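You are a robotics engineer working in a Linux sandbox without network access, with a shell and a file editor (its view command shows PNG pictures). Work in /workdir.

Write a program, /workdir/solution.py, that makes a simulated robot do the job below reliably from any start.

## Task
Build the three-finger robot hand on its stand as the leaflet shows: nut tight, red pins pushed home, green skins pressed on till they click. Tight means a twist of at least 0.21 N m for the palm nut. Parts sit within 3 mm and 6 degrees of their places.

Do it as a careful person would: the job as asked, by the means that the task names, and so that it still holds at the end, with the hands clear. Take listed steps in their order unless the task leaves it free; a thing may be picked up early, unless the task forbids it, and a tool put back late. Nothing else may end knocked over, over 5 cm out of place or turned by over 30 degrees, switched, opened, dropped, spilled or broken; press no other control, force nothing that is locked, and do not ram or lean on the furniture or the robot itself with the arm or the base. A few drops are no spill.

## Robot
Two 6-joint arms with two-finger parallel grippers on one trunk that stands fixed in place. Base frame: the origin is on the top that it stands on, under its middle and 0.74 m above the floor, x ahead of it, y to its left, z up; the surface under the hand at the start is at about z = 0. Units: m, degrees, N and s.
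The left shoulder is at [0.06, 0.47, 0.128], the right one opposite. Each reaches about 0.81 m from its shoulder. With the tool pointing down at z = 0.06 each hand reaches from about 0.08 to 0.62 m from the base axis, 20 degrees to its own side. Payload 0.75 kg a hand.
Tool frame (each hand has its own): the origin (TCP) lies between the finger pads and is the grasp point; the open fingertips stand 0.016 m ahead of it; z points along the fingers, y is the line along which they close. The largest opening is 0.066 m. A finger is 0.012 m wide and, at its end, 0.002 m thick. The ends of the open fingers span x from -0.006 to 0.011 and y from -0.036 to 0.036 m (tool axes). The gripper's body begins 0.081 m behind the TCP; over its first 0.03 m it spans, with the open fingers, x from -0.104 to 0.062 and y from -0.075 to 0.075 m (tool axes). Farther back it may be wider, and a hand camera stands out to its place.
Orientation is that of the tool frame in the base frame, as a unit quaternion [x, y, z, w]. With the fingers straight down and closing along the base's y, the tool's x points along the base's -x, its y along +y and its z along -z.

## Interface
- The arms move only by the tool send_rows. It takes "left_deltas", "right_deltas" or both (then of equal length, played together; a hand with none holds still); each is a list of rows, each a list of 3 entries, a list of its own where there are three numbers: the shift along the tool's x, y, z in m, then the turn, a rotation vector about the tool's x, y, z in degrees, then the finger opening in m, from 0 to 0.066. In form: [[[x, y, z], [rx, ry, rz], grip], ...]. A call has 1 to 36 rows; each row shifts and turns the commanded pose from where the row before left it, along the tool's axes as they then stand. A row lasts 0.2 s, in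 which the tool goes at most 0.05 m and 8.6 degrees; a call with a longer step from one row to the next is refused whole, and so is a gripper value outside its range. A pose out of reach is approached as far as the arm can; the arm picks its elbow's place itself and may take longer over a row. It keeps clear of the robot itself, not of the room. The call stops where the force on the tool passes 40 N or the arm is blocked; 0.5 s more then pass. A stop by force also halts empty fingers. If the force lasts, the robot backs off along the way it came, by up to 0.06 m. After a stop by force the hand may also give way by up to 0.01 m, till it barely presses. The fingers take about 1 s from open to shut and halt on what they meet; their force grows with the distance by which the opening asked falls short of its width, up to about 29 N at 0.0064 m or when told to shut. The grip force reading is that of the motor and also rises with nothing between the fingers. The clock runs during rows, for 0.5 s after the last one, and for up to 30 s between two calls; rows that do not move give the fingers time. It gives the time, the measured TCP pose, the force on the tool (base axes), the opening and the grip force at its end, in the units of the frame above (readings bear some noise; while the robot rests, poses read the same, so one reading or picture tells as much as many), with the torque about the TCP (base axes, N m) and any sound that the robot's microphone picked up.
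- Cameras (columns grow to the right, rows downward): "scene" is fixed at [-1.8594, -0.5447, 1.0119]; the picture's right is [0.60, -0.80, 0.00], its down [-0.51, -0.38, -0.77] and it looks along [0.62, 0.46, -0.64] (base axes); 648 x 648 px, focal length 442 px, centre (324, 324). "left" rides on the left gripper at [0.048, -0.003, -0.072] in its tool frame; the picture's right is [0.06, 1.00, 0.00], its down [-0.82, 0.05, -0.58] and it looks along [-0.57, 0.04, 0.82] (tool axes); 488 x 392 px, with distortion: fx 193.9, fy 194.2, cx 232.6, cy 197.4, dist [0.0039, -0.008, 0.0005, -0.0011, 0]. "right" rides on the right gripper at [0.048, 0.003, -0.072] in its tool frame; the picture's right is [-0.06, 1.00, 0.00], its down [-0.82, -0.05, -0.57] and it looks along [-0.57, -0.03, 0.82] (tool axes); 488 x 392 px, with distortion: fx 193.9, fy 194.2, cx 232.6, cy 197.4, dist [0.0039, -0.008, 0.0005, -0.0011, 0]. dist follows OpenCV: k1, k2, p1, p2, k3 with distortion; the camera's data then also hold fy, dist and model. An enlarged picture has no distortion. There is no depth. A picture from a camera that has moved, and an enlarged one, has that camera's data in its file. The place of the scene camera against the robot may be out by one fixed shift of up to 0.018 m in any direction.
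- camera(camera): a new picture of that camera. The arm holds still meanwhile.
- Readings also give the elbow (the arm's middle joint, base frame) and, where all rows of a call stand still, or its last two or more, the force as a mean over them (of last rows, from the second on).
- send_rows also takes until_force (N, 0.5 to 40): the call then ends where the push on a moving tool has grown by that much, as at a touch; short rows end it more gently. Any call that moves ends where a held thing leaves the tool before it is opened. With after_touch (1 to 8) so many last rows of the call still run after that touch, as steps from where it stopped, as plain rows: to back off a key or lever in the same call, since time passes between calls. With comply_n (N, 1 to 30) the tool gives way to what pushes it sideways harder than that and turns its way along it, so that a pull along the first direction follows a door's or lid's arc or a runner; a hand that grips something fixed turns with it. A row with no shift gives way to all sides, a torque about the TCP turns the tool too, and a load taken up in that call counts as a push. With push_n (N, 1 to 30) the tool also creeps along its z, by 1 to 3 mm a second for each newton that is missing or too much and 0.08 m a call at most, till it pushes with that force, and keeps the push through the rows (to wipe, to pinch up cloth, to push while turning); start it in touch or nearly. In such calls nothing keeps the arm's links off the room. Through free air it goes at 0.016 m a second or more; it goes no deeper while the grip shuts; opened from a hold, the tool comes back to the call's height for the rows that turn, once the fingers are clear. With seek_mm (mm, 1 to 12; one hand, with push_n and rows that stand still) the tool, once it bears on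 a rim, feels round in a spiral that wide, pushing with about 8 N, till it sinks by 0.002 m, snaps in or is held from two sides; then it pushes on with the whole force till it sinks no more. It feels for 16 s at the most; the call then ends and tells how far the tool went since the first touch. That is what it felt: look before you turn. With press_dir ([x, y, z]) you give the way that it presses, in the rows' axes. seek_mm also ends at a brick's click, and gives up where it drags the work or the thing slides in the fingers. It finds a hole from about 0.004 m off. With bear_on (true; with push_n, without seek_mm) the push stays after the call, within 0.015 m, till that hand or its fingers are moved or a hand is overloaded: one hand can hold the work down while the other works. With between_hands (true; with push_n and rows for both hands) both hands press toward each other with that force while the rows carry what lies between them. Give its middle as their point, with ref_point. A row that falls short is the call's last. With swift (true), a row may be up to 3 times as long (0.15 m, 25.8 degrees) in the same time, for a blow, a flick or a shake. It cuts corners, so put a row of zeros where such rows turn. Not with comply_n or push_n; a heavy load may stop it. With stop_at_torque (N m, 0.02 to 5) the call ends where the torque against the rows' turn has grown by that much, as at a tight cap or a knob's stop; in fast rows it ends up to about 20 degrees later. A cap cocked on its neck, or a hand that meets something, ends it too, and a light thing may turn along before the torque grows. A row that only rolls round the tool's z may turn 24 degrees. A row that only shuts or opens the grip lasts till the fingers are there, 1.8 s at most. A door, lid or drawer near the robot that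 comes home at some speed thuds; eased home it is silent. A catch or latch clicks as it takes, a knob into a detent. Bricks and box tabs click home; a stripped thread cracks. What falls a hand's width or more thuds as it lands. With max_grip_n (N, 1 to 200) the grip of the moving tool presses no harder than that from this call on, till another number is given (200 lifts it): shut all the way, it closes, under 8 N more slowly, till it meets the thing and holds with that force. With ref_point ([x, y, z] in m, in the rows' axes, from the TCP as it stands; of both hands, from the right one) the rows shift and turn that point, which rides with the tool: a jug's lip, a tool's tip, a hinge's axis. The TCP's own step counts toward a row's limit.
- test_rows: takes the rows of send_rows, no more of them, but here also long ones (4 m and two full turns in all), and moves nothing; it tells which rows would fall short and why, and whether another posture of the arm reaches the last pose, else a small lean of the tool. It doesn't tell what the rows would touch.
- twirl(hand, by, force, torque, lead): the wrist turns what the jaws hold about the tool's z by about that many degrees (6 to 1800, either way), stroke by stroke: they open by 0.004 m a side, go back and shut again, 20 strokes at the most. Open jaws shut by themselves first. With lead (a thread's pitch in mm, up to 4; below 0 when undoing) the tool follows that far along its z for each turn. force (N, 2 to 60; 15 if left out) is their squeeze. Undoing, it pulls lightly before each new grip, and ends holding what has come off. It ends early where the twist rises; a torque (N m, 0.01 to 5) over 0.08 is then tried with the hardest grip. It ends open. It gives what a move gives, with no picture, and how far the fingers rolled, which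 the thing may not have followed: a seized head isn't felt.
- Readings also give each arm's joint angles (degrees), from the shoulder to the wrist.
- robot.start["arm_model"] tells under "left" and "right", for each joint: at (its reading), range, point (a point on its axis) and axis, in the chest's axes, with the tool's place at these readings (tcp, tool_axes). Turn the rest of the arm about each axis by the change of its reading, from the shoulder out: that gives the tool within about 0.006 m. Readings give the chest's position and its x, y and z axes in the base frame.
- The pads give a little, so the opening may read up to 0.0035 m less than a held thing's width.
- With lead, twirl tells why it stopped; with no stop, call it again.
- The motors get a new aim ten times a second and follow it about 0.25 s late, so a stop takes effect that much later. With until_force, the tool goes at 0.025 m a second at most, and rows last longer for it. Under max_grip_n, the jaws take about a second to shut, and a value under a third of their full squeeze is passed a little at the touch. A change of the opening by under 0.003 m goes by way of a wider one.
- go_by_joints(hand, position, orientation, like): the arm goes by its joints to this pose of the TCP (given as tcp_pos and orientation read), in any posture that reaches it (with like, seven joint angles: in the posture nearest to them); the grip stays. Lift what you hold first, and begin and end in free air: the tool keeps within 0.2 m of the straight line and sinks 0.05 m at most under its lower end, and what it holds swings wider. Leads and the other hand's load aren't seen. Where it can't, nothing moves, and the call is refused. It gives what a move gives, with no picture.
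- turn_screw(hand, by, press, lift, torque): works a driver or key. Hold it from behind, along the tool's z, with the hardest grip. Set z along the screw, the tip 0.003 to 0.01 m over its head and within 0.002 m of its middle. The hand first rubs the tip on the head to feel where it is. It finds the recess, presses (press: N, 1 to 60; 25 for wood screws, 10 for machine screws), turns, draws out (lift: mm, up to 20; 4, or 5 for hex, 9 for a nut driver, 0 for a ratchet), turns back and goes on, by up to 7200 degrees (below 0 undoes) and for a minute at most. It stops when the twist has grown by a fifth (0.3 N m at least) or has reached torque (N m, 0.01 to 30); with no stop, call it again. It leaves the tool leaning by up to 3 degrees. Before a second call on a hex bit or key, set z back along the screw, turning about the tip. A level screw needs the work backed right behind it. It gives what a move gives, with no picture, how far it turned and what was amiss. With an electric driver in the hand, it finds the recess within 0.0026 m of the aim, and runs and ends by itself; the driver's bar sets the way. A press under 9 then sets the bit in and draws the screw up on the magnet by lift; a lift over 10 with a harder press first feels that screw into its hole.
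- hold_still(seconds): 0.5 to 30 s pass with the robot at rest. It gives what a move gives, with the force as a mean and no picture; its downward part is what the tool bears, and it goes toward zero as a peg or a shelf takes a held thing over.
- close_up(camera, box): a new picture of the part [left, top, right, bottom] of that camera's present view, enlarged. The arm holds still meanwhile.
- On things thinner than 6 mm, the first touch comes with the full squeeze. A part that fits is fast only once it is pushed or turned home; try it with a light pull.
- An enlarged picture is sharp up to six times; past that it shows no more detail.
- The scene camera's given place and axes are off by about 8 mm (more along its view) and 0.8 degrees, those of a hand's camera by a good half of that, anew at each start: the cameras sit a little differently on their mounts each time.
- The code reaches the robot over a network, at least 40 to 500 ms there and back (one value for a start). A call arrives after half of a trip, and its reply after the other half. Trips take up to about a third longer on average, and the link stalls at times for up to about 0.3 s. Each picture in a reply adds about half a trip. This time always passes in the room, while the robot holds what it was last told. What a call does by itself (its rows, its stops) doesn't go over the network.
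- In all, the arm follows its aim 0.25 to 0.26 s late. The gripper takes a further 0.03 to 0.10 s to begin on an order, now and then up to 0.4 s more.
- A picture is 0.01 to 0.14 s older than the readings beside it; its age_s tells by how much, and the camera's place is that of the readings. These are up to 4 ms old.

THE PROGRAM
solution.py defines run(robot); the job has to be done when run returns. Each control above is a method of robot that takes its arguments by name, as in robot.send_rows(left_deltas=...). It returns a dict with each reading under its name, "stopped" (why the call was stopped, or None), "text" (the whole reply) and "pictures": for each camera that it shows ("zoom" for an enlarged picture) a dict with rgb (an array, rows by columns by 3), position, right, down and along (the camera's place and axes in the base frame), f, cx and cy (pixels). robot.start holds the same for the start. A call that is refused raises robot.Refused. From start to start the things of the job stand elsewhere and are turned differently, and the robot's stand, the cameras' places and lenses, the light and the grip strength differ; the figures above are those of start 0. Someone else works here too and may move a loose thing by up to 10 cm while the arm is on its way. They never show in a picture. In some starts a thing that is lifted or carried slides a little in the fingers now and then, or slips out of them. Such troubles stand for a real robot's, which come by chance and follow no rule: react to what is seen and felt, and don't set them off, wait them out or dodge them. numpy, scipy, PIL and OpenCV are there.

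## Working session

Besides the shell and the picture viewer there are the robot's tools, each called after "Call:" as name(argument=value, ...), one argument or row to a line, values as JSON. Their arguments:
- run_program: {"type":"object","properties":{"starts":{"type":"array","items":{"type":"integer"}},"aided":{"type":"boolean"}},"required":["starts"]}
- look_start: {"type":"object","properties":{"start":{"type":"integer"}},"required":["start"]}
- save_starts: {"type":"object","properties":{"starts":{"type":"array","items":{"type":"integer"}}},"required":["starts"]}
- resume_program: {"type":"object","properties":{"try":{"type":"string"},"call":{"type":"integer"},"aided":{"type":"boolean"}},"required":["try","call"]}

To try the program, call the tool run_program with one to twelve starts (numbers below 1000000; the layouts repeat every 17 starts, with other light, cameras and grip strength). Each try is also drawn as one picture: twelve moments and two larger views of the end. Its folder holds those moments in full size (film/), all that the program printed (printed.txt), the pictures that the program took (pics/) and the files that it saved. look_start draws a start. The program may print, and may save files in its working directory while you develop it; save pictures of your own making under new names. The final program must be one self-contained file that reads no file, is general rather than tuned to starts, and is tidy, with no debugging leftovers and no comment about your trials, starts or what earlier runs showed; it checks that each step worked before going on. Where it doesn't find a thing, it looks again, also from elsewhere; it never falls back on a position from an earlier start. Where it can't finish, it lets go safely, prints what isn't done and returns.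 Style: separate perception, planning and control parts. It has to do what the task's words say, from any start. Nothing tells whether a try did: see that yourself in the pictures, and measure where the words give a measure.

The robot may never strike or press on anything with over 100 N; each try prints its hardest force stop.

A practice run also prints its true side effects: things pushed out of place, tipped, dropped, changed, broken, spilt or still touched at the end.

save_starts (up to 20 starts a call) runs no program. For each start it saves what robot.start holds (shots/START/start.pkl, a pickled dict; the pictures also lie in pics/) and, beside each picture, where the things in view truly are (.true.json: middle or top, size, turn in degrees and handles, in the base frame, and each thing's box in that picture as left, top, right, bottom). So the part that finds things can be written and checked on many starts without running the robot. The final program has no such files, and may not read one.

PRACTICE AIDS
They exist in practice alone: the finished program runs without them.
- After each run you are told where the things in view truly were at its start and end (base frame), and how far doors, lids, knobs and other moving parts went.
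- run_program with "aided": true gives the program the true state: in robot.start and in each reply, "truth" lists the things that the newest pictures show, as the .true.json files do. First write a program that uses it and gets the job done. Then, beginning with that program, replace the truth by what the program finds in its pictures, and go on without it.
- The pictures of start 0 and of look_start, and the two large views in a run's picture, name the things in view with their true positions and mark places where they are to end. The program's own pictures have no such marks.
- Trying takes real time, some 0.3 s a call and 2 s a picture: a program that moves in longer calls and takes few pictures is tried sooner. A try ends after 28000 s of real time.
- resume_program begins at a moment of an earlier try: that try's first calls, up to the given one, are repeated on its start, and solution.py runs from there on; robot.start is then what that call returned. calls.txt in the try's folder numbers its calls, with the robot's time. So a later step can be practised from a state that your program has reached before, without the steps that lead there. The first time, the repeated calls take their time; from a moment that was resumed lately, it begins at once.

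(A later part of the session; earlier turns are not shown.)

Call:
run_program(
  starts=[1000,1001,1002,1003,1004,1005,1006,1007,1008,1009,1010,1011],
  aided=false,
)

```text
start 1000: the program ran to its end; ended at 1217 s after 682 calls; force stops 0; side effects: none; picture: runs/033_start1000/film.png
truly, at the start (base frame, m): palm stand middle [0.142, -0.037, 0.042], turned -90.0 degrees; palm cover middle [0.161, 0.265, 0.019], turned -92.0 degrees; knuckle middle [0.062, 0.296, 0.028], turned -92.0 degrees; finger link middle [0.199, -0.209, 0.042], turned -87.0 degrees; hinge pin middle [0.142, -0.212, 0.014], turned -87.0 degrees; knuckle middle [0.06, 0.23, 0.028], turned -92.0 degrees; finger link middle [0.203, -0.271, 0.042], turned -87.0 degrees; hinge pin middle [0.146, -0.274, 0.014], turned -87.0 degrees; knuckle middle [0.059, 0.164, 0.028], turned -92.0 degrees; finger link middle [0.206, -0.333, 0.042], turned -87.0 degrees; hinge pin middle [0.149, -0.336, 0.014], turned -87.0 degrees; palm nut middle [0.176, 0.159, 0.014], turned -92.0 degrees; fingertip skin middle [0.043, -0.218, 0.02], turned -87.0 degrees; fingertip skin middle [0.047, -0.28, 0.02], turned -87.0 degrees; fingertip skin middle [0.05, -0.342, 0.02], turned -87.0 degrees; backdrop cloth middle [0.324, 0.408, 0.02], its own corners [[0.223, 0.483, 0.005], [0.269, 0.387, 0.001], [0.374, 0.317, 0.001], [0.364, 0.528, 0.001]], 28% lying open
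truly, at the end (base frame, m): palm stand middle [0.142, -0.037, 0.042], turned -90.0 degrees; palm cover middle [0.142, -0.037, 0.062], turned -90.0 degrees; knuckle middle [0.18, -0.037, 0.061], turned -180.0 degrees; finger link middle [0.18, -0.037, 0.094], turned 0.0 degrees; finger link middle [0.123, -0.004, 0.094], turned 120.0 degrees; knuckle middle [0.123, -0.069, 0.061], turned -120.0 degrees; finger link middle [0.123, -0.069, 0.094], turned -120.0 degrees; hinge pin middle [0.128, -0.072, 0.07], turned 62.0 degrees; sensor core middle [0.124, -0.069, 0.136], turned -151.0 degrees; palm nut middle [0.142, -0.037, 0.08], turned -131.0 degrees; fingertip skin middle [0.124, -0.003, 0.151], turned -136.0 degrees; fingertip skin middle [0.124, -0.069, 0.151], turned -180.0 degrees; backdrop cloth middle [0.324, 0.408, 0.02], its own corners [[0.223, 0.483, 0.005], [0.269, 0.387, 0.001], [0.374, 0.317, 0.001], [0.364, 0.528, 0.001]], 28% lying open; finger kit board middle [0.122, -0.278, 0.015], turned -87.0 degrees; knuckle kit board middle [0.122, 0.228, 0.008], turned -91.0 degrees; robot hand leaflet middle [0.469, -0.088, 0.133], turned -104.0 degrees
The hand is built.

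start 1001: the program ran to its end; ended at 1408 s after 644 calls; force stops 0; side effects: none; picture: runs/033_start1001/film.png
truly, at the start (base frame, m): palm stand middle [0.152, -0.042, 0.042], turned -114.0 degrees; palm cover middle [0.115, 0.251, 0.019], turned -87.0 degrees; knuckle middle [0.014, 0.275, 0.028], turned -87.0 degrees; finger link middle [0.21, -0.198, 0.042], turned -90.0 degrees; knuckle middle [0.017, 0.209, 0.028], turned -87.0 degrees; finger link middle [0.21, -0.26, 0.042], turned -90.0 degrees; knuckle middle [0.02, 0.143, 0.028], turned -87.0 degrees; finger link middle [0.21, -0.322, 0.042], turned -90.0 degrees; backdrop cloth middle [0.324, 0.408, 0.02], its own corners [[0.223, 0.483, 0.005], [0.269, 0.387, 0.001], [0.374, 0.317, 0.001], [0.364, 0.528, 0.001]], 28% lying open; finger kit board middle [0.13, -0.26, 0.015], turned -90.0 degrees
truly, at the end (base frame, m): palm stand middle [0.152, -0.042, 0.042], turned -115.0 degrees; palm cover middle [0.152, -0.041, 0.062], turned -115.0 degrees; knuckle middle [0.187, -0.057, 0.061], turned -24.0 degrees; finger link middle [0.187, -0.057, 0.094], turned -24.0 degrees; hinge pin middle [0.188, -0.052, 0.07], turned 155.0 degrees; sensor core middle [0.186, -0.057, 0.136], turned -84.0 degrees; knuckle middle [0.149, -0.003, 0.061], turned -85.0 degrees; finger link middle [0.149, -0.003, 0.094], turned -85.0 degrees; hinge pin middle [0.143, -0.004, 0.07], turned -85.0 degrees; sensor core middle [0.149, -0.003, 0.136], turned -101.0 degrees; knuckle middle [0.121, -0.063, 0.061], turned -145.0 degrees; finger link middle [0.121, -0.063, 0.094], turned -144.0 degrees; hinge pin middle [0.125, -0.067, 0.07], turned 36.0 degrees; sensor core middle [0.121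, -0.063, 0.136], turned -141.0 degrees; palm nut middle [0.152, -0.042, 0.08], turned -108.0 degrees; fingertip skin middle [0.121, -0.063, 0.151], turned -174.0 degrees
The hand is built.

start 1002: the program ran to its end; ended at 1365 s after 745 calls; force stops 0; side effects: none; picture: runs/033_start1002/film.png
truly, at the start (base frame, m): palm stand middle [0.195, -0.025, 0.042], turned -69.0 degrees; palm cover middle [0.186, 0.241, 0.019], turned -92.0 degrees; knuckle middle [0.087, 0.272, 0.028], turned -92.0 degrees; finger link middle [0.194, -0.212, 0.042], turned -89.0 degrees; knuckle middle [0.085, 0.206, 0.028], turned -92.0 degrees; finger link middle [0.195, -0.274, 0.042], turned -89.0 degrees; knuckle middle [0.082, 0.14, 0.028], turned -92.0 degrees; finger link middle [0.196, -0.336, 0.042], turned -89.0 degrees; backdrop cloth middle [0.324, 0.408, 0.02], its own corners [[0.223, 0.483, 0.005], [0.269, 0.387, 0.001], [0.374, 0.317, 0.001], [0.364, 0.528, 0.001]], 28% lying open; finger kit board middle [0.115, -0.276, 0.015], turned -89.0 degrees; knuckle kit board middle [0.147, 0.204, 0.008], turned -92.0 degrees
truly, at the end (base frame, m): palm stand middle [0.196, -0.025, 0.042], turned -69.0 degrees; palm cover middle [0.196, -0.025, 0.062], turned 171.0 degrees; finger link middle [0.232, -0.012, 0.094], turned -159.0 degrees; finger link middle [0.166, 0.0, 0.094], turned -39.0 degrees; hinge pin middle [0.163, -0.005, 0.07], turned -39.0 degrees; knuckle middle [0.19, -0.062, 0.061], turned -99.0 degrees; finger link middle [0.189, -0.062, 0.094], turned -99.0 degrees; hinge pin middle [0.195, -0.063, 0.07], turned 81.0 degrees; palm nut middle [0.196, -0.025, 0.08], turned -124.0 degrees; fingertip skin middle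 [0.19, -0.061, 0.151], turned -176.0 degrees; finger kit board middle [0.115, -0.279, 0.015], turned -89.0 degrees; backdrop cloth middle [0.324, 0.408, 0.02], its own corners [[0.223, 0.483, 0.005], [0.269, 0.387, 0.001], [0.374, 0.317, 0.001], [0.364, 0.528, 0.001]], 28% lying open; knuckle kit board middle [0.147, 0.204, 0.008], turned -92.0 degrees; robot hand leaflet middle [0.457, -0.019, 0.133], turned -88.0 degrees
cover: it does not go in
The hand is built.

start 1003: the program ran to its end; ended at 1721 s after 786 calls; force stops 0; side effects: none; picture: runs/033_start1003/film.png
truly, at the start (base frame, m): palm stand middle [0.183, -0.05, 0.042], turned -82.0 degrees; palm cover middle [0.128, 0.25, 0.019], turned -93.0 degrees; knuckle middle [0.03, 0.283, 0.028], turned -93.0 degrees; finger link middle [0.2, -0.202, 0.042], turned -91.0 degrees; knuckle middle [0.027, 0.217, 0.028], turned -93.0 degrees; finger link middle [0.199, -0.264, 0.042], turned -91.0 degrees; knuckle middle [0.024, 0.151, 0.028], turned -93.0 degrees; finger link middle [0.197, -0.326, 0.042], turned -91.0 degrees; fingertip skin middle [0.043, -0.26, 0.02], turned -91.0 degrees; backdrop cloth middle [0.324, 0.408, 0.02], its own corners [[0.223, 0.483, 0.005], [0.269, 0.387, 0.001], [0.374, 0.317, 0.001], [0.364, 0.528, 0.001]], 28% lying open; robot hand leaflet middle [0.451, -0.154, 0.133], turned -108.0 degrees; finger kit board middle [0.119, -0.262, 0.015], turned -91.0 degrees; knuckle kit board middle [0.089, 0.214, 0.008], turned -93.0 degrees
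truly, at the end (base frame, m): palm stand middle [0.181, -0.047, 0.042], turned -84.0 degrees; palm cover middle [0.181, -0.048, 0.062], turned -84.0 degrees; knuckle middle [0.22, -0.044, 0.061], turned -174.0 degrees; finger link middle [0.22, -0.044, 0.094], turned -174.0 degrees; finger link middle [0.159, -0.017, 0.094], turned -54.0 degrees; knuckle middle [0.166, -0.082, 0.061], turned -114.0 degrees; finger link middle [0.166, -0.082, 0.094], turned -114.0 degrees; hinge pin middle [0.171, -0.085, 0.07], turned 67.0 degrees; sensor core middle [0.166, -0.082, 0.136], turned -176.0 degrees; palm nut middle [0.181, -0.047, 0.08], turned -150.0 degrees; fingertip skin middle [0.166, -0.082, 0.151], turned -177.0 degrees; backdrop cloth middle [0.324, 0.408, 0.02], its own corners [[0.223, 0.483, 0.005], [0.269, 0.387, 0.001], [0.374, 0.317, 0.001], [0.364, 0.528, 0.001]], 28% lying open; finger kit board middle [0.118, -0.262, 0.015], turned -91.0 degrees; knuckle kit board middle [0.088, 0.214, 0.008], turned -93.0 degrees; robot hand leaflet middle [0.451, -0.154, 0.133], turned -108.0 degrees
nut: the fingers slid off it
nut: something is in the fingers' way
nut: it was not home
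The hand is built.

start 1004: the program ran to its end; ended at 1319 s after 703 calls; force stops 0; side effects: none; picture: runs/033_start1004/film.png
truly, at the start (base frame, m): palm stand middle [0.159, -0.057, 0.042], turned -75.0 degrees; palm cover middle [0.153, 0.257, 0.019], turned -94.0 degrees; knuckle middle [0.055, 0.292, 0.028], turned -94.0 degrees; finger link middle [0.225, -0.205, 0.042], turned -90.0 degrees; hinge pin middle [0.168, -0.205, 0.014], turned -90.0 degrees; knuckle middle [0.05, 0.227, 0.028], turned -94.0 degrees; finger link middle [0.224, -0.267, 0.042], turned -90.0 degrees; hinge pin middle [0.167, -0.267, 0.014], turned -90.0 degrees; knuckle middle [0.045, 0.161, 0.028], turned -94.0 degrees; finger link middle [0.224, -0.329, 0.042], turned -90.0 degrees; hinge pin middle [0.167, -0.329, 0.014], turned -90.0 degrees; palm nut middle [0.162, 0.15, 0.014], turned -94.0 degrees; fingertip skin middle [0.068, -0.266, 0.02], turned -90.0 degrees; fingertip skin middle [0.068, -0.328, 0.02], turned -90.0 degrees; backdrop cloth middle [0.324, 0.408, 0.02], its own corners [[0.223, 0.483, 0.005], [0.269, 0.387, 0.001], [0.374, 0.317, 0.001], [0.364, 0.528, 0.001]], 28% lying open; finger kit board middle [0.144, -0.267, 0.015], turned -90.0 degrees
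truly, at the end (base frame, m): palm stand middle [0.159, -0.057, 0.042], turned -75.0 degrees; palm cover middle [0.159, -0.057, 0.062], turned -75.0 degrees; knuckle middle [0.196, -0.048, 0.061], turned -165.0 degrees; finger link middle [0.196, -0.048, 0.094], turned -165.0 degrees; knuckle middle [0.132, -0.03, 0.061], turned -45.0 degrees; finger link middle [0.132, -0.03, 0.094], turned -46.0 degrees; hinge pin middle [0.129, -0.034, 0.07], turned -46.0 degrees; knuckle middle [0.149, -0.094, 0.061], turned -105.0 degrees; finger link middle [0.149, -0.093, 0.094], turned -106.0 degrees; hinge pin middle [0.154, -0.095, 0.07], turned 75.0 degrees; sensor core middle [0.149, -0.093, 0.136], turned -151.0 degrees; palm nut middle [0.159, -0.057, 0.08], turned -112.0 degrees; fingertip skin middle [0.149, -0.093, 0.151], turned 180.0 degrees; finger kit board middle [0.144, -0.27, 0.015], turned -90.0 degrees; backdrop cloth middle [0.324, 0.408, 0.02], its own corners [[0.223, 0.483, 0.005], [0.269, 0.387, 0.001], [0.374, 0.317, 0.001], [0.364, 0.528, 0.001]], 28% lying open; knuckle kit board middle [0.112, 0.222, 0.008], turned -94.0 degrees
knuckle: a move was stopped: stopped in row 8 (left hand): the held thing left the tool; the commanded pose is now the measured one
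link: a move was stopped: stopped in row 9 (right hand): the held thing left the tool; the commanded pose is now the measured one
The hand is built.

start 1005: the program ran to its end; ended at 1179 s after 641 calls; force stops 0; side effects: none; picture: runs/033_start1005/film.png
truly, at the start (base frame, m): palm stand middle [0.197, -0.037, 0.042], turned -67.0 degrees; palm cover middle [0.132, 0.238, 0.019], turned -94.0 degrees; knuckle middle [0.034, 0.273, 0.028], turned -94.0 degrees; finger link middle [0.225, -0.216, 0.042], turned -94.0 degrees; hinge pin middle [0.168, -0.212, 0.014], turned -94.0 degrees; knuckle middle [0.03, 0.207, 0.028], turned -94.0 degrees; finger link middle [0.22, -0.278, 0.042], turned -94.0 degrees; hinge pin middle [0.164, -0.274, 0.014], turned -94.0 degrees; knuckle middle [0.026, 0.141, 0.028], turned -94.0 degrees; finger link middle [0.216, -0.34, 0.042], turned -94.0 degrees; hinge pin middle [0.159, -0.336, 0.014], turned -94.0 degrees; backdrop cloth middle [0.324, 0.408, 0.02], its own corners [[0.223, 0.483, 0.005], [0.269, 0.387, 0.001], [0.374, 0.317, 0.001], [0.364, 0.528, 0.001]], 28% lying open; finger kit board middle [0.141, -0.272, 0.015], turned -94.0 degrees
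truly, at the end (base frame, m): palm stand middle [0.197, -0.037, 0.042], turned -67.0 degrees; palm cover middle [0.197, -0.037, 0.062], turned -67.0 degrees; knuckle middle [0.232, -0.023, 0.061], turned -157.0 degrees; finger link middle [0.233, -0.023, 0.094], turned -158.0 degrees; knuckle middle [0.167, -0.014, 0.061], turned -38.0 degrees; finger link middle [0.167, -0.014, 0.094], turned -37.0 degrees; hinge pin middle [0.164, -0.018, 0.07], turned -38.0 degrees; knuckle middle [0.192, -0.075, 0.061], turned -97.0 degrees; finger link middle [0.192, -0.074, 0.094], turned -97.0 degrees; hinge pin middle [0.197, -0.075, 0.07], turned 83.0 degrees; sensor core middle [0.192, -0.075, 0.136], turned -173.0 degrees; palm nut middle [0.197, -0.037, 0.08], turned -119.0 degrees; fingertip skin middle [0.192, -0.075, 0.151], turned 171.0 degrees; finger kit board middle [0.141, -0.274, 0.015], turned -94.0 degrees; backdrop cloth middle [0.324, 0.408, 0.02], its own corners [[0.223, 0.483, 0.005], [0.269, 0.387, 0.001], [0.374, 0.317, 0.001], [0.364, 0.528, 0.001]], 28% lying open; knuckle kit board middle [0.092, 0.203, 0.008], turned -94.0 degrees
The hand is built.

start 1006: the program ran to its end; ended at 1321 s after 648 calls; force stops 0; side effects: none; picture: runs/033_start1006/film.png
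truly, at the start (base frame, m): palm stand middle [0.14, -0.01, 0.042], turned -101.0 degrees; palm cover middle [0.155, 0.242, 0.019], turned -94.0 degrees; knuckle middle [0.057, 0.276, 0.028], turned -94.0 degrees; finger link middle [0.206, -0.204, 0.042], turned -90.0 degrees; hinge pin middle [0.149, -0.204, 0.014], turned -90.0 degrees; knuckle middle [0.052, 0.211, 0.028], turned -94.0 degrees; finger link middle [0.206, -0.266, 0.042], turned -90.0 degrees; hinge pin middle [0.149, -0.266, 0.014], turned -90.0 degrees; knuckle middle [0.048, 0.145, 0.028], turned -94.0 degrees; finger link middle [0.206, -0.328, 0.042], turned -90.0 degrees; hinge pin middle [0.149, -0.328, 0.014], turned -90.0 degrees; palm nut middle [0.165, 0.135, 0.014], turned -94.0 degrees; fingertip skin middle [0.05, -0.203, 0.02], turned -90.0 degrees; fingertip skin middle [0.05, -0.265, 0.02], turned -90.0 degrees; fingertip skin middle [0.05, -0.327, 0.02], turned -90.0 degrees; robot hand leaflet middle [0.444, -0.072, 0.133], turned -73.0 degrees
truly, at the end (base frame, m): palm stand middle [0.14, -0.01, 0.042], turned -101.0 degrees; palm cover middle [0.14, -0.01, 0.062], turned -101.0 degrees; knuckle middle [0.177, -0.018, 0.061], turned -11.0 degrees; finger link middle [0.177, -0.018, 0.094], turned 169.0 degrees; knuckle middle [0.128, 0.025, 0.061], turned -71.0 degrees; finger link middle [0.128, 0.025, 0.094], turned 109.0 degrees; sensor core middle [0.128, 0.025, 0.136], turned -148.0 degrees; knuckle middle [0.115, -0.039, 0.061], turned -131.0 degrees; finger link middle [0.114, -0.039, 0.094], turned -131.0 degrees; hinge pin middle [0.119, -0.043, 0.07], turned 51.0 degrees; sensor core middle [0.115, -0.039, 0.136], turned -145.0 degrees; palm nut middle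 [0.14, -0.01, 0.08], turned -110.0 degrees; fingertip skin middle [0.177, -0.018, 0.151], turned -86.0 degrees; fingertip skin middle [0.128, 0.025, 0.151], turned -148.0 degrees; fingertip skin middle [0.115, -0.039, 0.151], turned -176.0 degrees; backdrop cloth middle [0.324, 0.408, 0.02], its own corners [[0.223, 0.483, 0.005], [0.269, 0.387, 0.001], [0.374, 0.317, 0.001], [0.364, 0.528, 0.001]], 28% lying open
knuckle: it is not in its place
The hand is built.

start 1007: the program ran to its end; ended at 1412 s after 786 calls; force stops 0; side effects: none; picture: runs/033_start1007/film.png
truly, at the start (base frame, m): palm stand middle [0.135, -0.04, 0.042], turned -92.0 degrees; palm cover middle [0.158, 0.248, 0.019], turned -97.0 degrees; knuckle middle [0.063, 0.289, 0.028], turned -97.0 degrees; finger link middle [0.18, -0.204, 0.042], turned -89.0 degrees; knuckle middle [0.054, 0.223, 0.028], turned -97.0 degrees; finger link middle [0.18, -0.266, 0.042], turned -89.0 degrees; knuckle middle [0.045, 0.158, 0.028], turned -97.0 degrees; finger link middle [0.181, -0.328, 0.042], turned -89.0 degrees; backdrop cloth middle [0.324, 0.408, 0.02], its own corners [[0.223, 0.483, 0.005], [0.269, 0.387, 0.001], [0.374, 0.317, 0.001], [0.364, 0.528, 0.001]], 28% lying open; finger kit board middle [0.1, -0.267, 0.015], turned -89.0 degrees; knuckle kit board middle [0.116, 0.215, 0.008], turned -97.0 degrees
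truly, at the end (base frame, m): palm stand middle [0.135, -0.041, 0.042], turned -93.0 degrees; palm cover middle [0.135, -0.041, 0.062], turned -93.0 degrees; knuckle middle [0.173, -0.043, 0.061], turned 177.0 degrees; finger link middle [0.173, -0.043, 0.094], turned -3.0 degrees; knuckle middle [0.118, -0.007, 0.061], turned -63.0 degrees; finger link middle [0.118, -0.007, 0.094], turned -63.0 degrees; sensor core middle [0.118, -0.007, 0.136], turned -113.0 degrees; knuckle middle [0.115, -0.073, 0.061], turned -123.0 degrees; finger link middle [0.115, -0.073, 0.094], turned -123.0 degrees; hinge pin middle [0.119, -0.076, 0.07], turned 58.0 degrees; sensor core middle [0.115, -0.073, 0.136], turned -176.0 degrees; palm nut middle [0.135, -0.041, 0.08], turned -93.0 degrees; fingertip skin middle [0.118, -0.007, 0.151], turned -109.0 degrees; fingertip skin middle [0.115, -0.073, 0.151], turned -177.0 degrees; backdrop cloth middle [0.324, 0.408, 0.02], its own corners [[0.223, 0.483, 0.005], [0.269, 0.387, 0.001], [0.374, 0.317, 0.001], [0.364, 0.528, 0.001]], 28% lying open; finger kit board middle [0.1, -0.267, 0.015], turned -89.0 degrees
nut: a move was stopped: stopped in row 10 (left hand): the held thing left the tool; the commanded pose is now the measured one
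link: a move was stopped: stopped in row 9 (right hand): the held thing left the tool; the commanded pose is now the measured one
The hand is built.

start 1008: the program ran to its end; ended at 1438 s after 965 calls; force stops 0; side effects: none; picture: runs/033_start1008/film.png
truly, at the start (base frame, m): palm stand middle [0.192, -0.032, 0.042], turned -74.0 degrees; palm cover middle [0.147, 0.237, 0.019], turned -103.0 degrees; knuckle middle [0.056, 0.286, 0.028], turned -103.0 degrees; finger link middle [0.204, -0.201, 0.042], turned -88.0 degrees; hinge pin middle [0.147, -0.203, 0.014], turned -88.0 degrees; knuckle middle [0.041, 0.222, 0.028], turned -103.0 degrees; finger link middle [0.206, -0.263, 0.042], turned -88.0 degrees; hinge pin middle [0.149, -0.265, 0.014], turned -88.0 degrees; knuckle middle [0.027, 0.158, 0.028], turned -103.0 degrees; finger link middle [0.208, -0.325, 0.042], turned -88.0 degrees; hinge pin middle [0.151, -0.327, 0.014], turned -88.0 degrees; palm nut middle [0.141, 0.13, 0.014], turned -103.0 degrees; backdrop cloth middle [0.324, 0.408, 0.02], its own corners [[0.223, 0.483, 0.005], [0.269, 0.387, 0.001], [0.374, 0.317, 0.001], [0.364, 0.528, 0.001]], 28% lying open; finger kit board middle [0.126, -0.266, 0.015], turned -88.0 degrees; knuckle kit board middle [0.102, 0.209, 0.008], turned -103.0 degrees; robot hand leaflet middle [0.455, -0.1, 0.133], turned -73.0 degrees
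truly, at the end (base frame, m): palm stand middle [0.191, -0.031, 0.042], turned -75.0 degrees; palm cover middle [0.22, 0.081, 0.036], turned -135.0 degrees; knuckle middle [0.233, -0.02, 0.059], turned -165.0 degrees; finger link middle [0.204, -0.201, 0.042], turned -88.0 degrees; hinge pin middle [0.147, -0.203, 0.014], turned -88.0 degrees; knuckle middle [0.165, -0.004, 0.065], turned -45.0 degrees; finger link middle [0.206, -0.263, 0.042], turned -88.0 degrees; hinge pin middle [0.149, -0.265, 0.014], turned -88.0 degrees; knuckle middle [0.181, -0.068, 0.061], turned -105.0 degrees; finger link middle [0.208, -0.325, 0.042], turned -88.0 degrees; hinge pin middle [0.151, -0.327, 0.014], turned -88.0 degrees; backdrop cloth middle [0.324, 0.408, 0.02], its own corners [[0.223, 0.483, 0.005], [0.269, 0.387, 0.001], [0.374, 0.317, 0.001], [0.364, 0.528, 0.001]], 28% lying open; knuckle kit board middle [0.102, 0.208, 0.008], turned -103.0 degrees; finger kit board middle [0.126, -0.266, 0.015], turned -88.0 degrees; robot hand leaflet middle [0.455, -0.1, 0.133], turned -73.0 degrees
cover: it does not go in
cover: it sticks short of its seat
cover: it sticks short of its seat
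cover: it sticks short of its seat
cover: it sticks short of its seat
cover: it does not go in
cover: it sticks short of its seat
cover: it does not go in
cover: the stand had to be found anew
cover: it does not go in
cover: it does not go in
cover: its seat is out of reach with this grasp
cover: it is not in its place
Giving up (a cover could not be fitted). Not done: cover, nut, link, link, link, pin, pin, pin, core, core, core, skin, skin, skin

start 1009: the program ran to its end; ended at 1446 s after 666 calls; force stops 0; side effects: none; picture: runs/033_start1009/film.png
truly, at the start (base frame, m): palm stand middle [0.144, -0.024, 0.042], turned -89.0 degrees; palm cover middle [0.116, 0.269, 0.019], turned -76.0 degrees; knuckle middle [0.012, 0.273, 0.028], turned -76.0 degrees; finger link middle [0.229, -0.215, 0.042], turned -90.0 degrees; knuckle middle [0.027, 0.209, 0.028], turned -76.0 degrees; finger link middle [0.229, -0.277, 0.042], turned -90.0 degrees; knuckle middle [0.043, 0.145, 0.028], turned -76.0 degrees; finger link middle [0.228, -0.339, 0.042], turned -90.0 degrees; fingertip skin middle [0.072, -0.339, 0.02], turned -90.0 degrees; backdrop cloth middle [0.324, 0.408, 0.02], its own corners [[0.223, 0.483, 0.005], [0.269, 0.387, 0.001], [0.374, 0.317, 0.001], [0.364, 0.528, 0.001]], 28% lying open; finger kit board middle [0.149, -0.277, 0.015], turned -90.0 degrees; robot hand leaflet middle [0.473, -0.041, 0.133], turned -98.0 degrees
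truly, at the end (base frame, m): palm stand middle [0.144, -0.023, 0.042], turned -89.0 degrees; palm cover middle [0.144, -0.022, 0.062], turned -89.0 degrees; knuckle middle [0.182, -0.022, 0.061], turned 1.0 degrees; finger link middle [0.182, -0.022, 0.094], turned 1.0 degrees; sensor core middle [0.182, -0.022, 0.136], turned -90.0 degrees; finger link middle [0.125, 0.01, 0.094], turned -58.0 degrees; sensor core middle [0.125, 0.01, 0.136], turned -118.0 degrees; knuckle middle [0.126, -0.056, 0.061], turned -119.0 degrees; finger link middle [0.126, -0.056, 0.094], turned -119.0 degrees; hinge pin middle [0.131, -0.059, 0.07], turned 62.0 degrees; sensor core middle [0.126, -0.055, 0.136], turned -154.0 degrees; palm nut middle [0.144, -0.023, 0.08], turned -125.0 degrees; fingertip skin middle [0.182, -0.022, 0.151], turned -105.0 degrees; fingertip skin middle [0.125, 0.01, 0.151], turned -59.0 degrees; fingertip skin middle [0.126, -0.055, 0.151], turned 179.0 degrees; finger kit board middle [0.148, -0.278, 0.015], turned -90.0 degrees
The hand is built.

start 1010: the program ran to its end; ended at 1337 s after 715 calls; force stops 0; side effects: none; picture: runs/033_start1010/film.png
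truly, at the start (base frame, m): palm stand middle [0.208, -0.026, 0.042], turned -118.0 degrees; palm cover middle [0.11, 0.258, 0.019], turned -86.0 degrees; knuckle middle [0.008, 0.279, 0.028], turned -86.0 degrees; finger link middle [0.195, -0.199, 0.042], turned -87.0 degrees; knuckle middle [0.013, 0.213, 0.028], turned -86.0 degrees; finger link middle [0.198, -0.261, 0.042], turned -87.0 degrees; knuckle middle [0.017, 0.147, 0.028], turned -86.0 degrees; finger link middle [0.201, -0.323, 0.042], turned -87.0 degrees; palm nut middle [0.134, 0.153, 0.014], turned -86.0 degrees; backdrop cloth middle [0.324, 0.408, 0.02], its own corners [[0.223, 0.483, 0.005], [0.269, 0.387, 0.001], [0.374, 0.317, 0.001], [0.364, 0.528, 0.001]], 28% lying open; finger kit board middle [0.118, -0.265, 0.015], turned -87.0 degrees
truly, at the end (base frame, m): palm stand middle [0.208, -0.028, 0.042], turned -119.0 degrees; palm cover middle [0.208, -0.028, 0.062], turned -119.0 degrees; knuckle middle [0.241, -0.047, 0.061], turned -29.0 degrees; finger link middle [0.241, -0.046, 0.094], turned -29.0 degrees; finger link middle [0.208, 0.01, 0.094], turned -90.0 degrees; knuckle middle [0.175, -0.047, 0.061], turned -149.0 degrees; finger link middle [0.176, -0.047, 0.094], turned -149.0 degrees; hinge pin middle [0.179, -0.051, 0.07], turned 31.0 degrees; sensor core middle [0.176, -0.047, 0.136], turned -149.0 degrees; palm nut middle [0.208, -0.028, 0.08], turned -168.0 degrees; fingertip skin middle [0.176, -0.047, 0.151], turned 180.0 degrees; finger kit board middle [0.118, -0.267, 0.015], turned -88.0 degrees; backdrop cloth middle [0.324, 0.408, 0.02], its own corners [[0.223, 0.483, 0.005], [0.269, 0.387, 0.001], [0.374, 0.317, 0.001], [0.364, 0.528, 0.001]],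 28% lying open; knuckle kit board middle [0.075, 0.218, 0.008], turned -86.0 degrees; robot hand leaflet middle [0.447, 0.052, 0.133], turned -90.0 degrees
The hand is built.

start 1011: the program ran to its end; ended at 1902 s after 941 calls; force stops 0; side effects: none; picture: runs/033_start1011/film.png
truly, at the start (base frame, m): palm stand middle [0.167, -0.01, 0.042], turned -83.0 degrees; palm cover middle [0.127, 0.263, 0.019], turned -89.0 degrees; knuckle middle [0.026, 0.289, 0.028], turned -89.0 degrees; finger link middle [0.191, -0.215, 0.042], turned -94.0 degrees; hinge pin middle [0.134, -0.211, 0.014], turned -94.0 degrees; knuckle middle [0.027, 0.223, 0.028], turned -89.0 degrees; finger link middle [0.187, -0.277, 0.042], turned -94.0 degrees; hinge pin middle [0.13, -0.273, 0.014], turned -94.0 degrees; knuckle middle [0.028, 0.157, 0.028], turned -89.0 degrees; finger link middle [0.183, -0.339, 0.042], turned -94.0 degrees; hinge pin middle [0.126, -0.335, 0.014], turned -94.0 degrees; backdrop cloth middle [0.324, 0.408, 0.02], its own corners [[0.223, 0.483, 0.005], [0.269, 0.387, 0.001], [0.374, 0.317, 0.001], [0.364, 0.528, 0.001]], 28% lying open; finger kit board middle [0.107, -0.272, 0.015], turned -94.0 degrees; knuckle kit board middle [0.089, 0.224, 0.008], turned -89.0 degrees
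truly, at the end (base frame, m): palm stand middle [0.163, -0.018, 0.042], turned -79.0 degrees; palm cover middle [0.163, -0.017, 0.062], turned -79.0 degrees; knuckle middle [0.2, -0.01, 0.061], turned 11.0 degrees; finger link middle [0.2, -0.01, 0.094], turned -169.0 degrees; knuckle middle [0.138, 0.011, 0.061], turned -49.0 degrees; finger link middle [0.138, 0.011, 0.094], turned -49.0 degrees; hinge pin middle [0.134, 0.007, 0.07], turned -49.0 degrees; sensor core middle [0.139, 0.011, 0.136], turned -65.0 degrees; knuckle middle [0.15, -0.053, 0.061], turned -109.0 degrees; finger link middle [0.15, -0.053, 0.094], turned -109.0 degrees; hinge pin middle [0.155, -0.055, 0.07], turned 71.0 degrees; sensor core middle [0.151, -0.053, 0.136], turned 176.0 degrees; palm nut middle [0.163, -0.018, 0.08], turned -100.0 degrees; fingertip skin middle [0.151, -0.053, 0.151], turned 175.0 degrees; backdrop cloth middle [0.324, 0.408, 0.02], its own corners [[0.223, 0.483, 0.005], [0.269, 0.387, 0.001], [0.374, 0.317, 0.001], [0.364, 0.528, 0.001]], 28% lying open; finger kit board middle [0.107, -0.275, 0.015], turned -93.0 degrees
pin: it does not go in
pin: it does not go in
pin: it does not go in
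The hand is built.
```

```bash
cd /workdir; cmp solution.py solution_033.py && echo same; ls runs | tail -15; ls runs/033_start1008; cat runs/033_start1008/printed.txt | tail -40; ls runs/033_start1008/pics | wc -l
```

```text
same
032_start191
032_start192
032_start193
033_start1000
033_start1001
033_start1002
033_start1003
033_start1004
033_start1005
033_start1006
033_start1007
033_start1008
033_start1009
033_start1010
033_start1011
calls.txt
film
film.png
pics
printed.txt
solution.py
cover: it does not go in
cover: it sticks short of its seat
cover: it sticks short of its seat
cover: it sticks short of its seat
cover: it sticks short of its seat
cover: it does not go in
cover: it sticks short of its seat
cover: it does not go in
cover: the stand had to be found anew
cover: it does not go in
cover: it does not go in
cover: its seat is out of reach with this grasp
cover: it is not in its place
Giving up (a cover could not be fitted). Not done: cover, nut, link, link, link, pin, pin, pin, core, core, core, skin, skin, skin
480
```

View /workdir/runs/033_start1008/film.png

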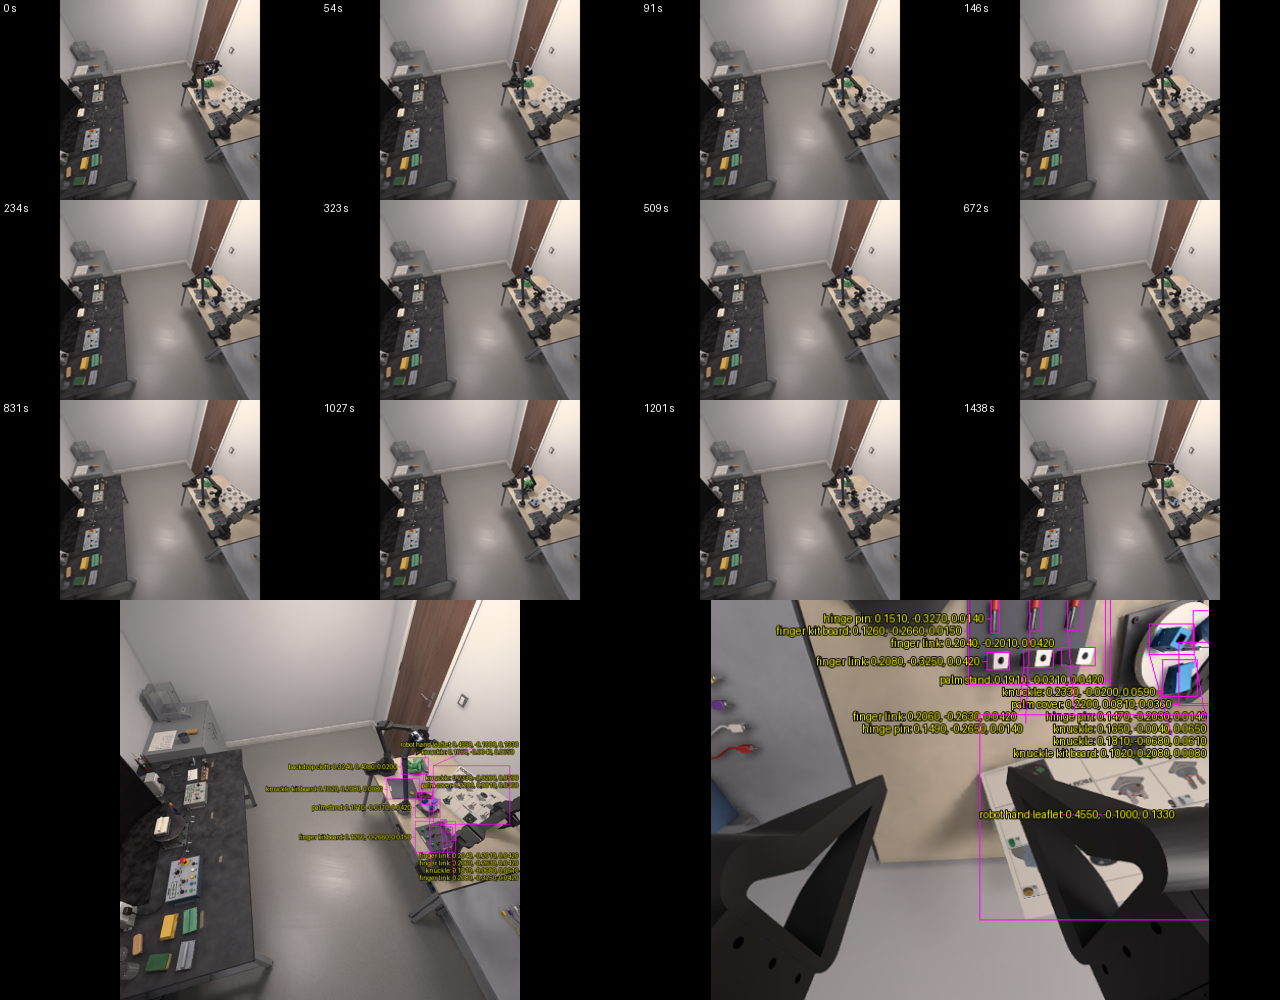

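```bash
cd /workdir; ls runs/033_start1008/pics | head -20; ls runs/033_start1008/pics/*.png | wc -l; wc -l runs/033_start1008/calls.txt; head -5 runs/033_start1008/calls.txt | cut -c1-300; wc -l src/*
```

```text
000_left.json
000_left.png
000_right.json
000_right.png
000_scene.json
000_scene.png
003_zoom.json
003_zoom.png
006_zoom.json
006_zoom.png
009_zoom.json
009_zoom.png
012_zoom.json
012_zoom.png
015_zoom.json
015_zoom.png
029_zoom.json
029_zoom.png
032_zoom.json
032_zoom.png
240
965 runs/033_start1008/calls.txt
1 6.2 s send_rows
2 6.3 s close_up
3 11.9 s send_rows
4 12.1 s close_up
5 19.0 s send_rows
   270 src/a_geometry.py
   211 src/b_parts.py
   255 src/c_vision.py
   150 src/d_eye.py
   242 src/d_plan.py
   320 src/e_control.py
   544 src/f_job.py
  1992 total
```

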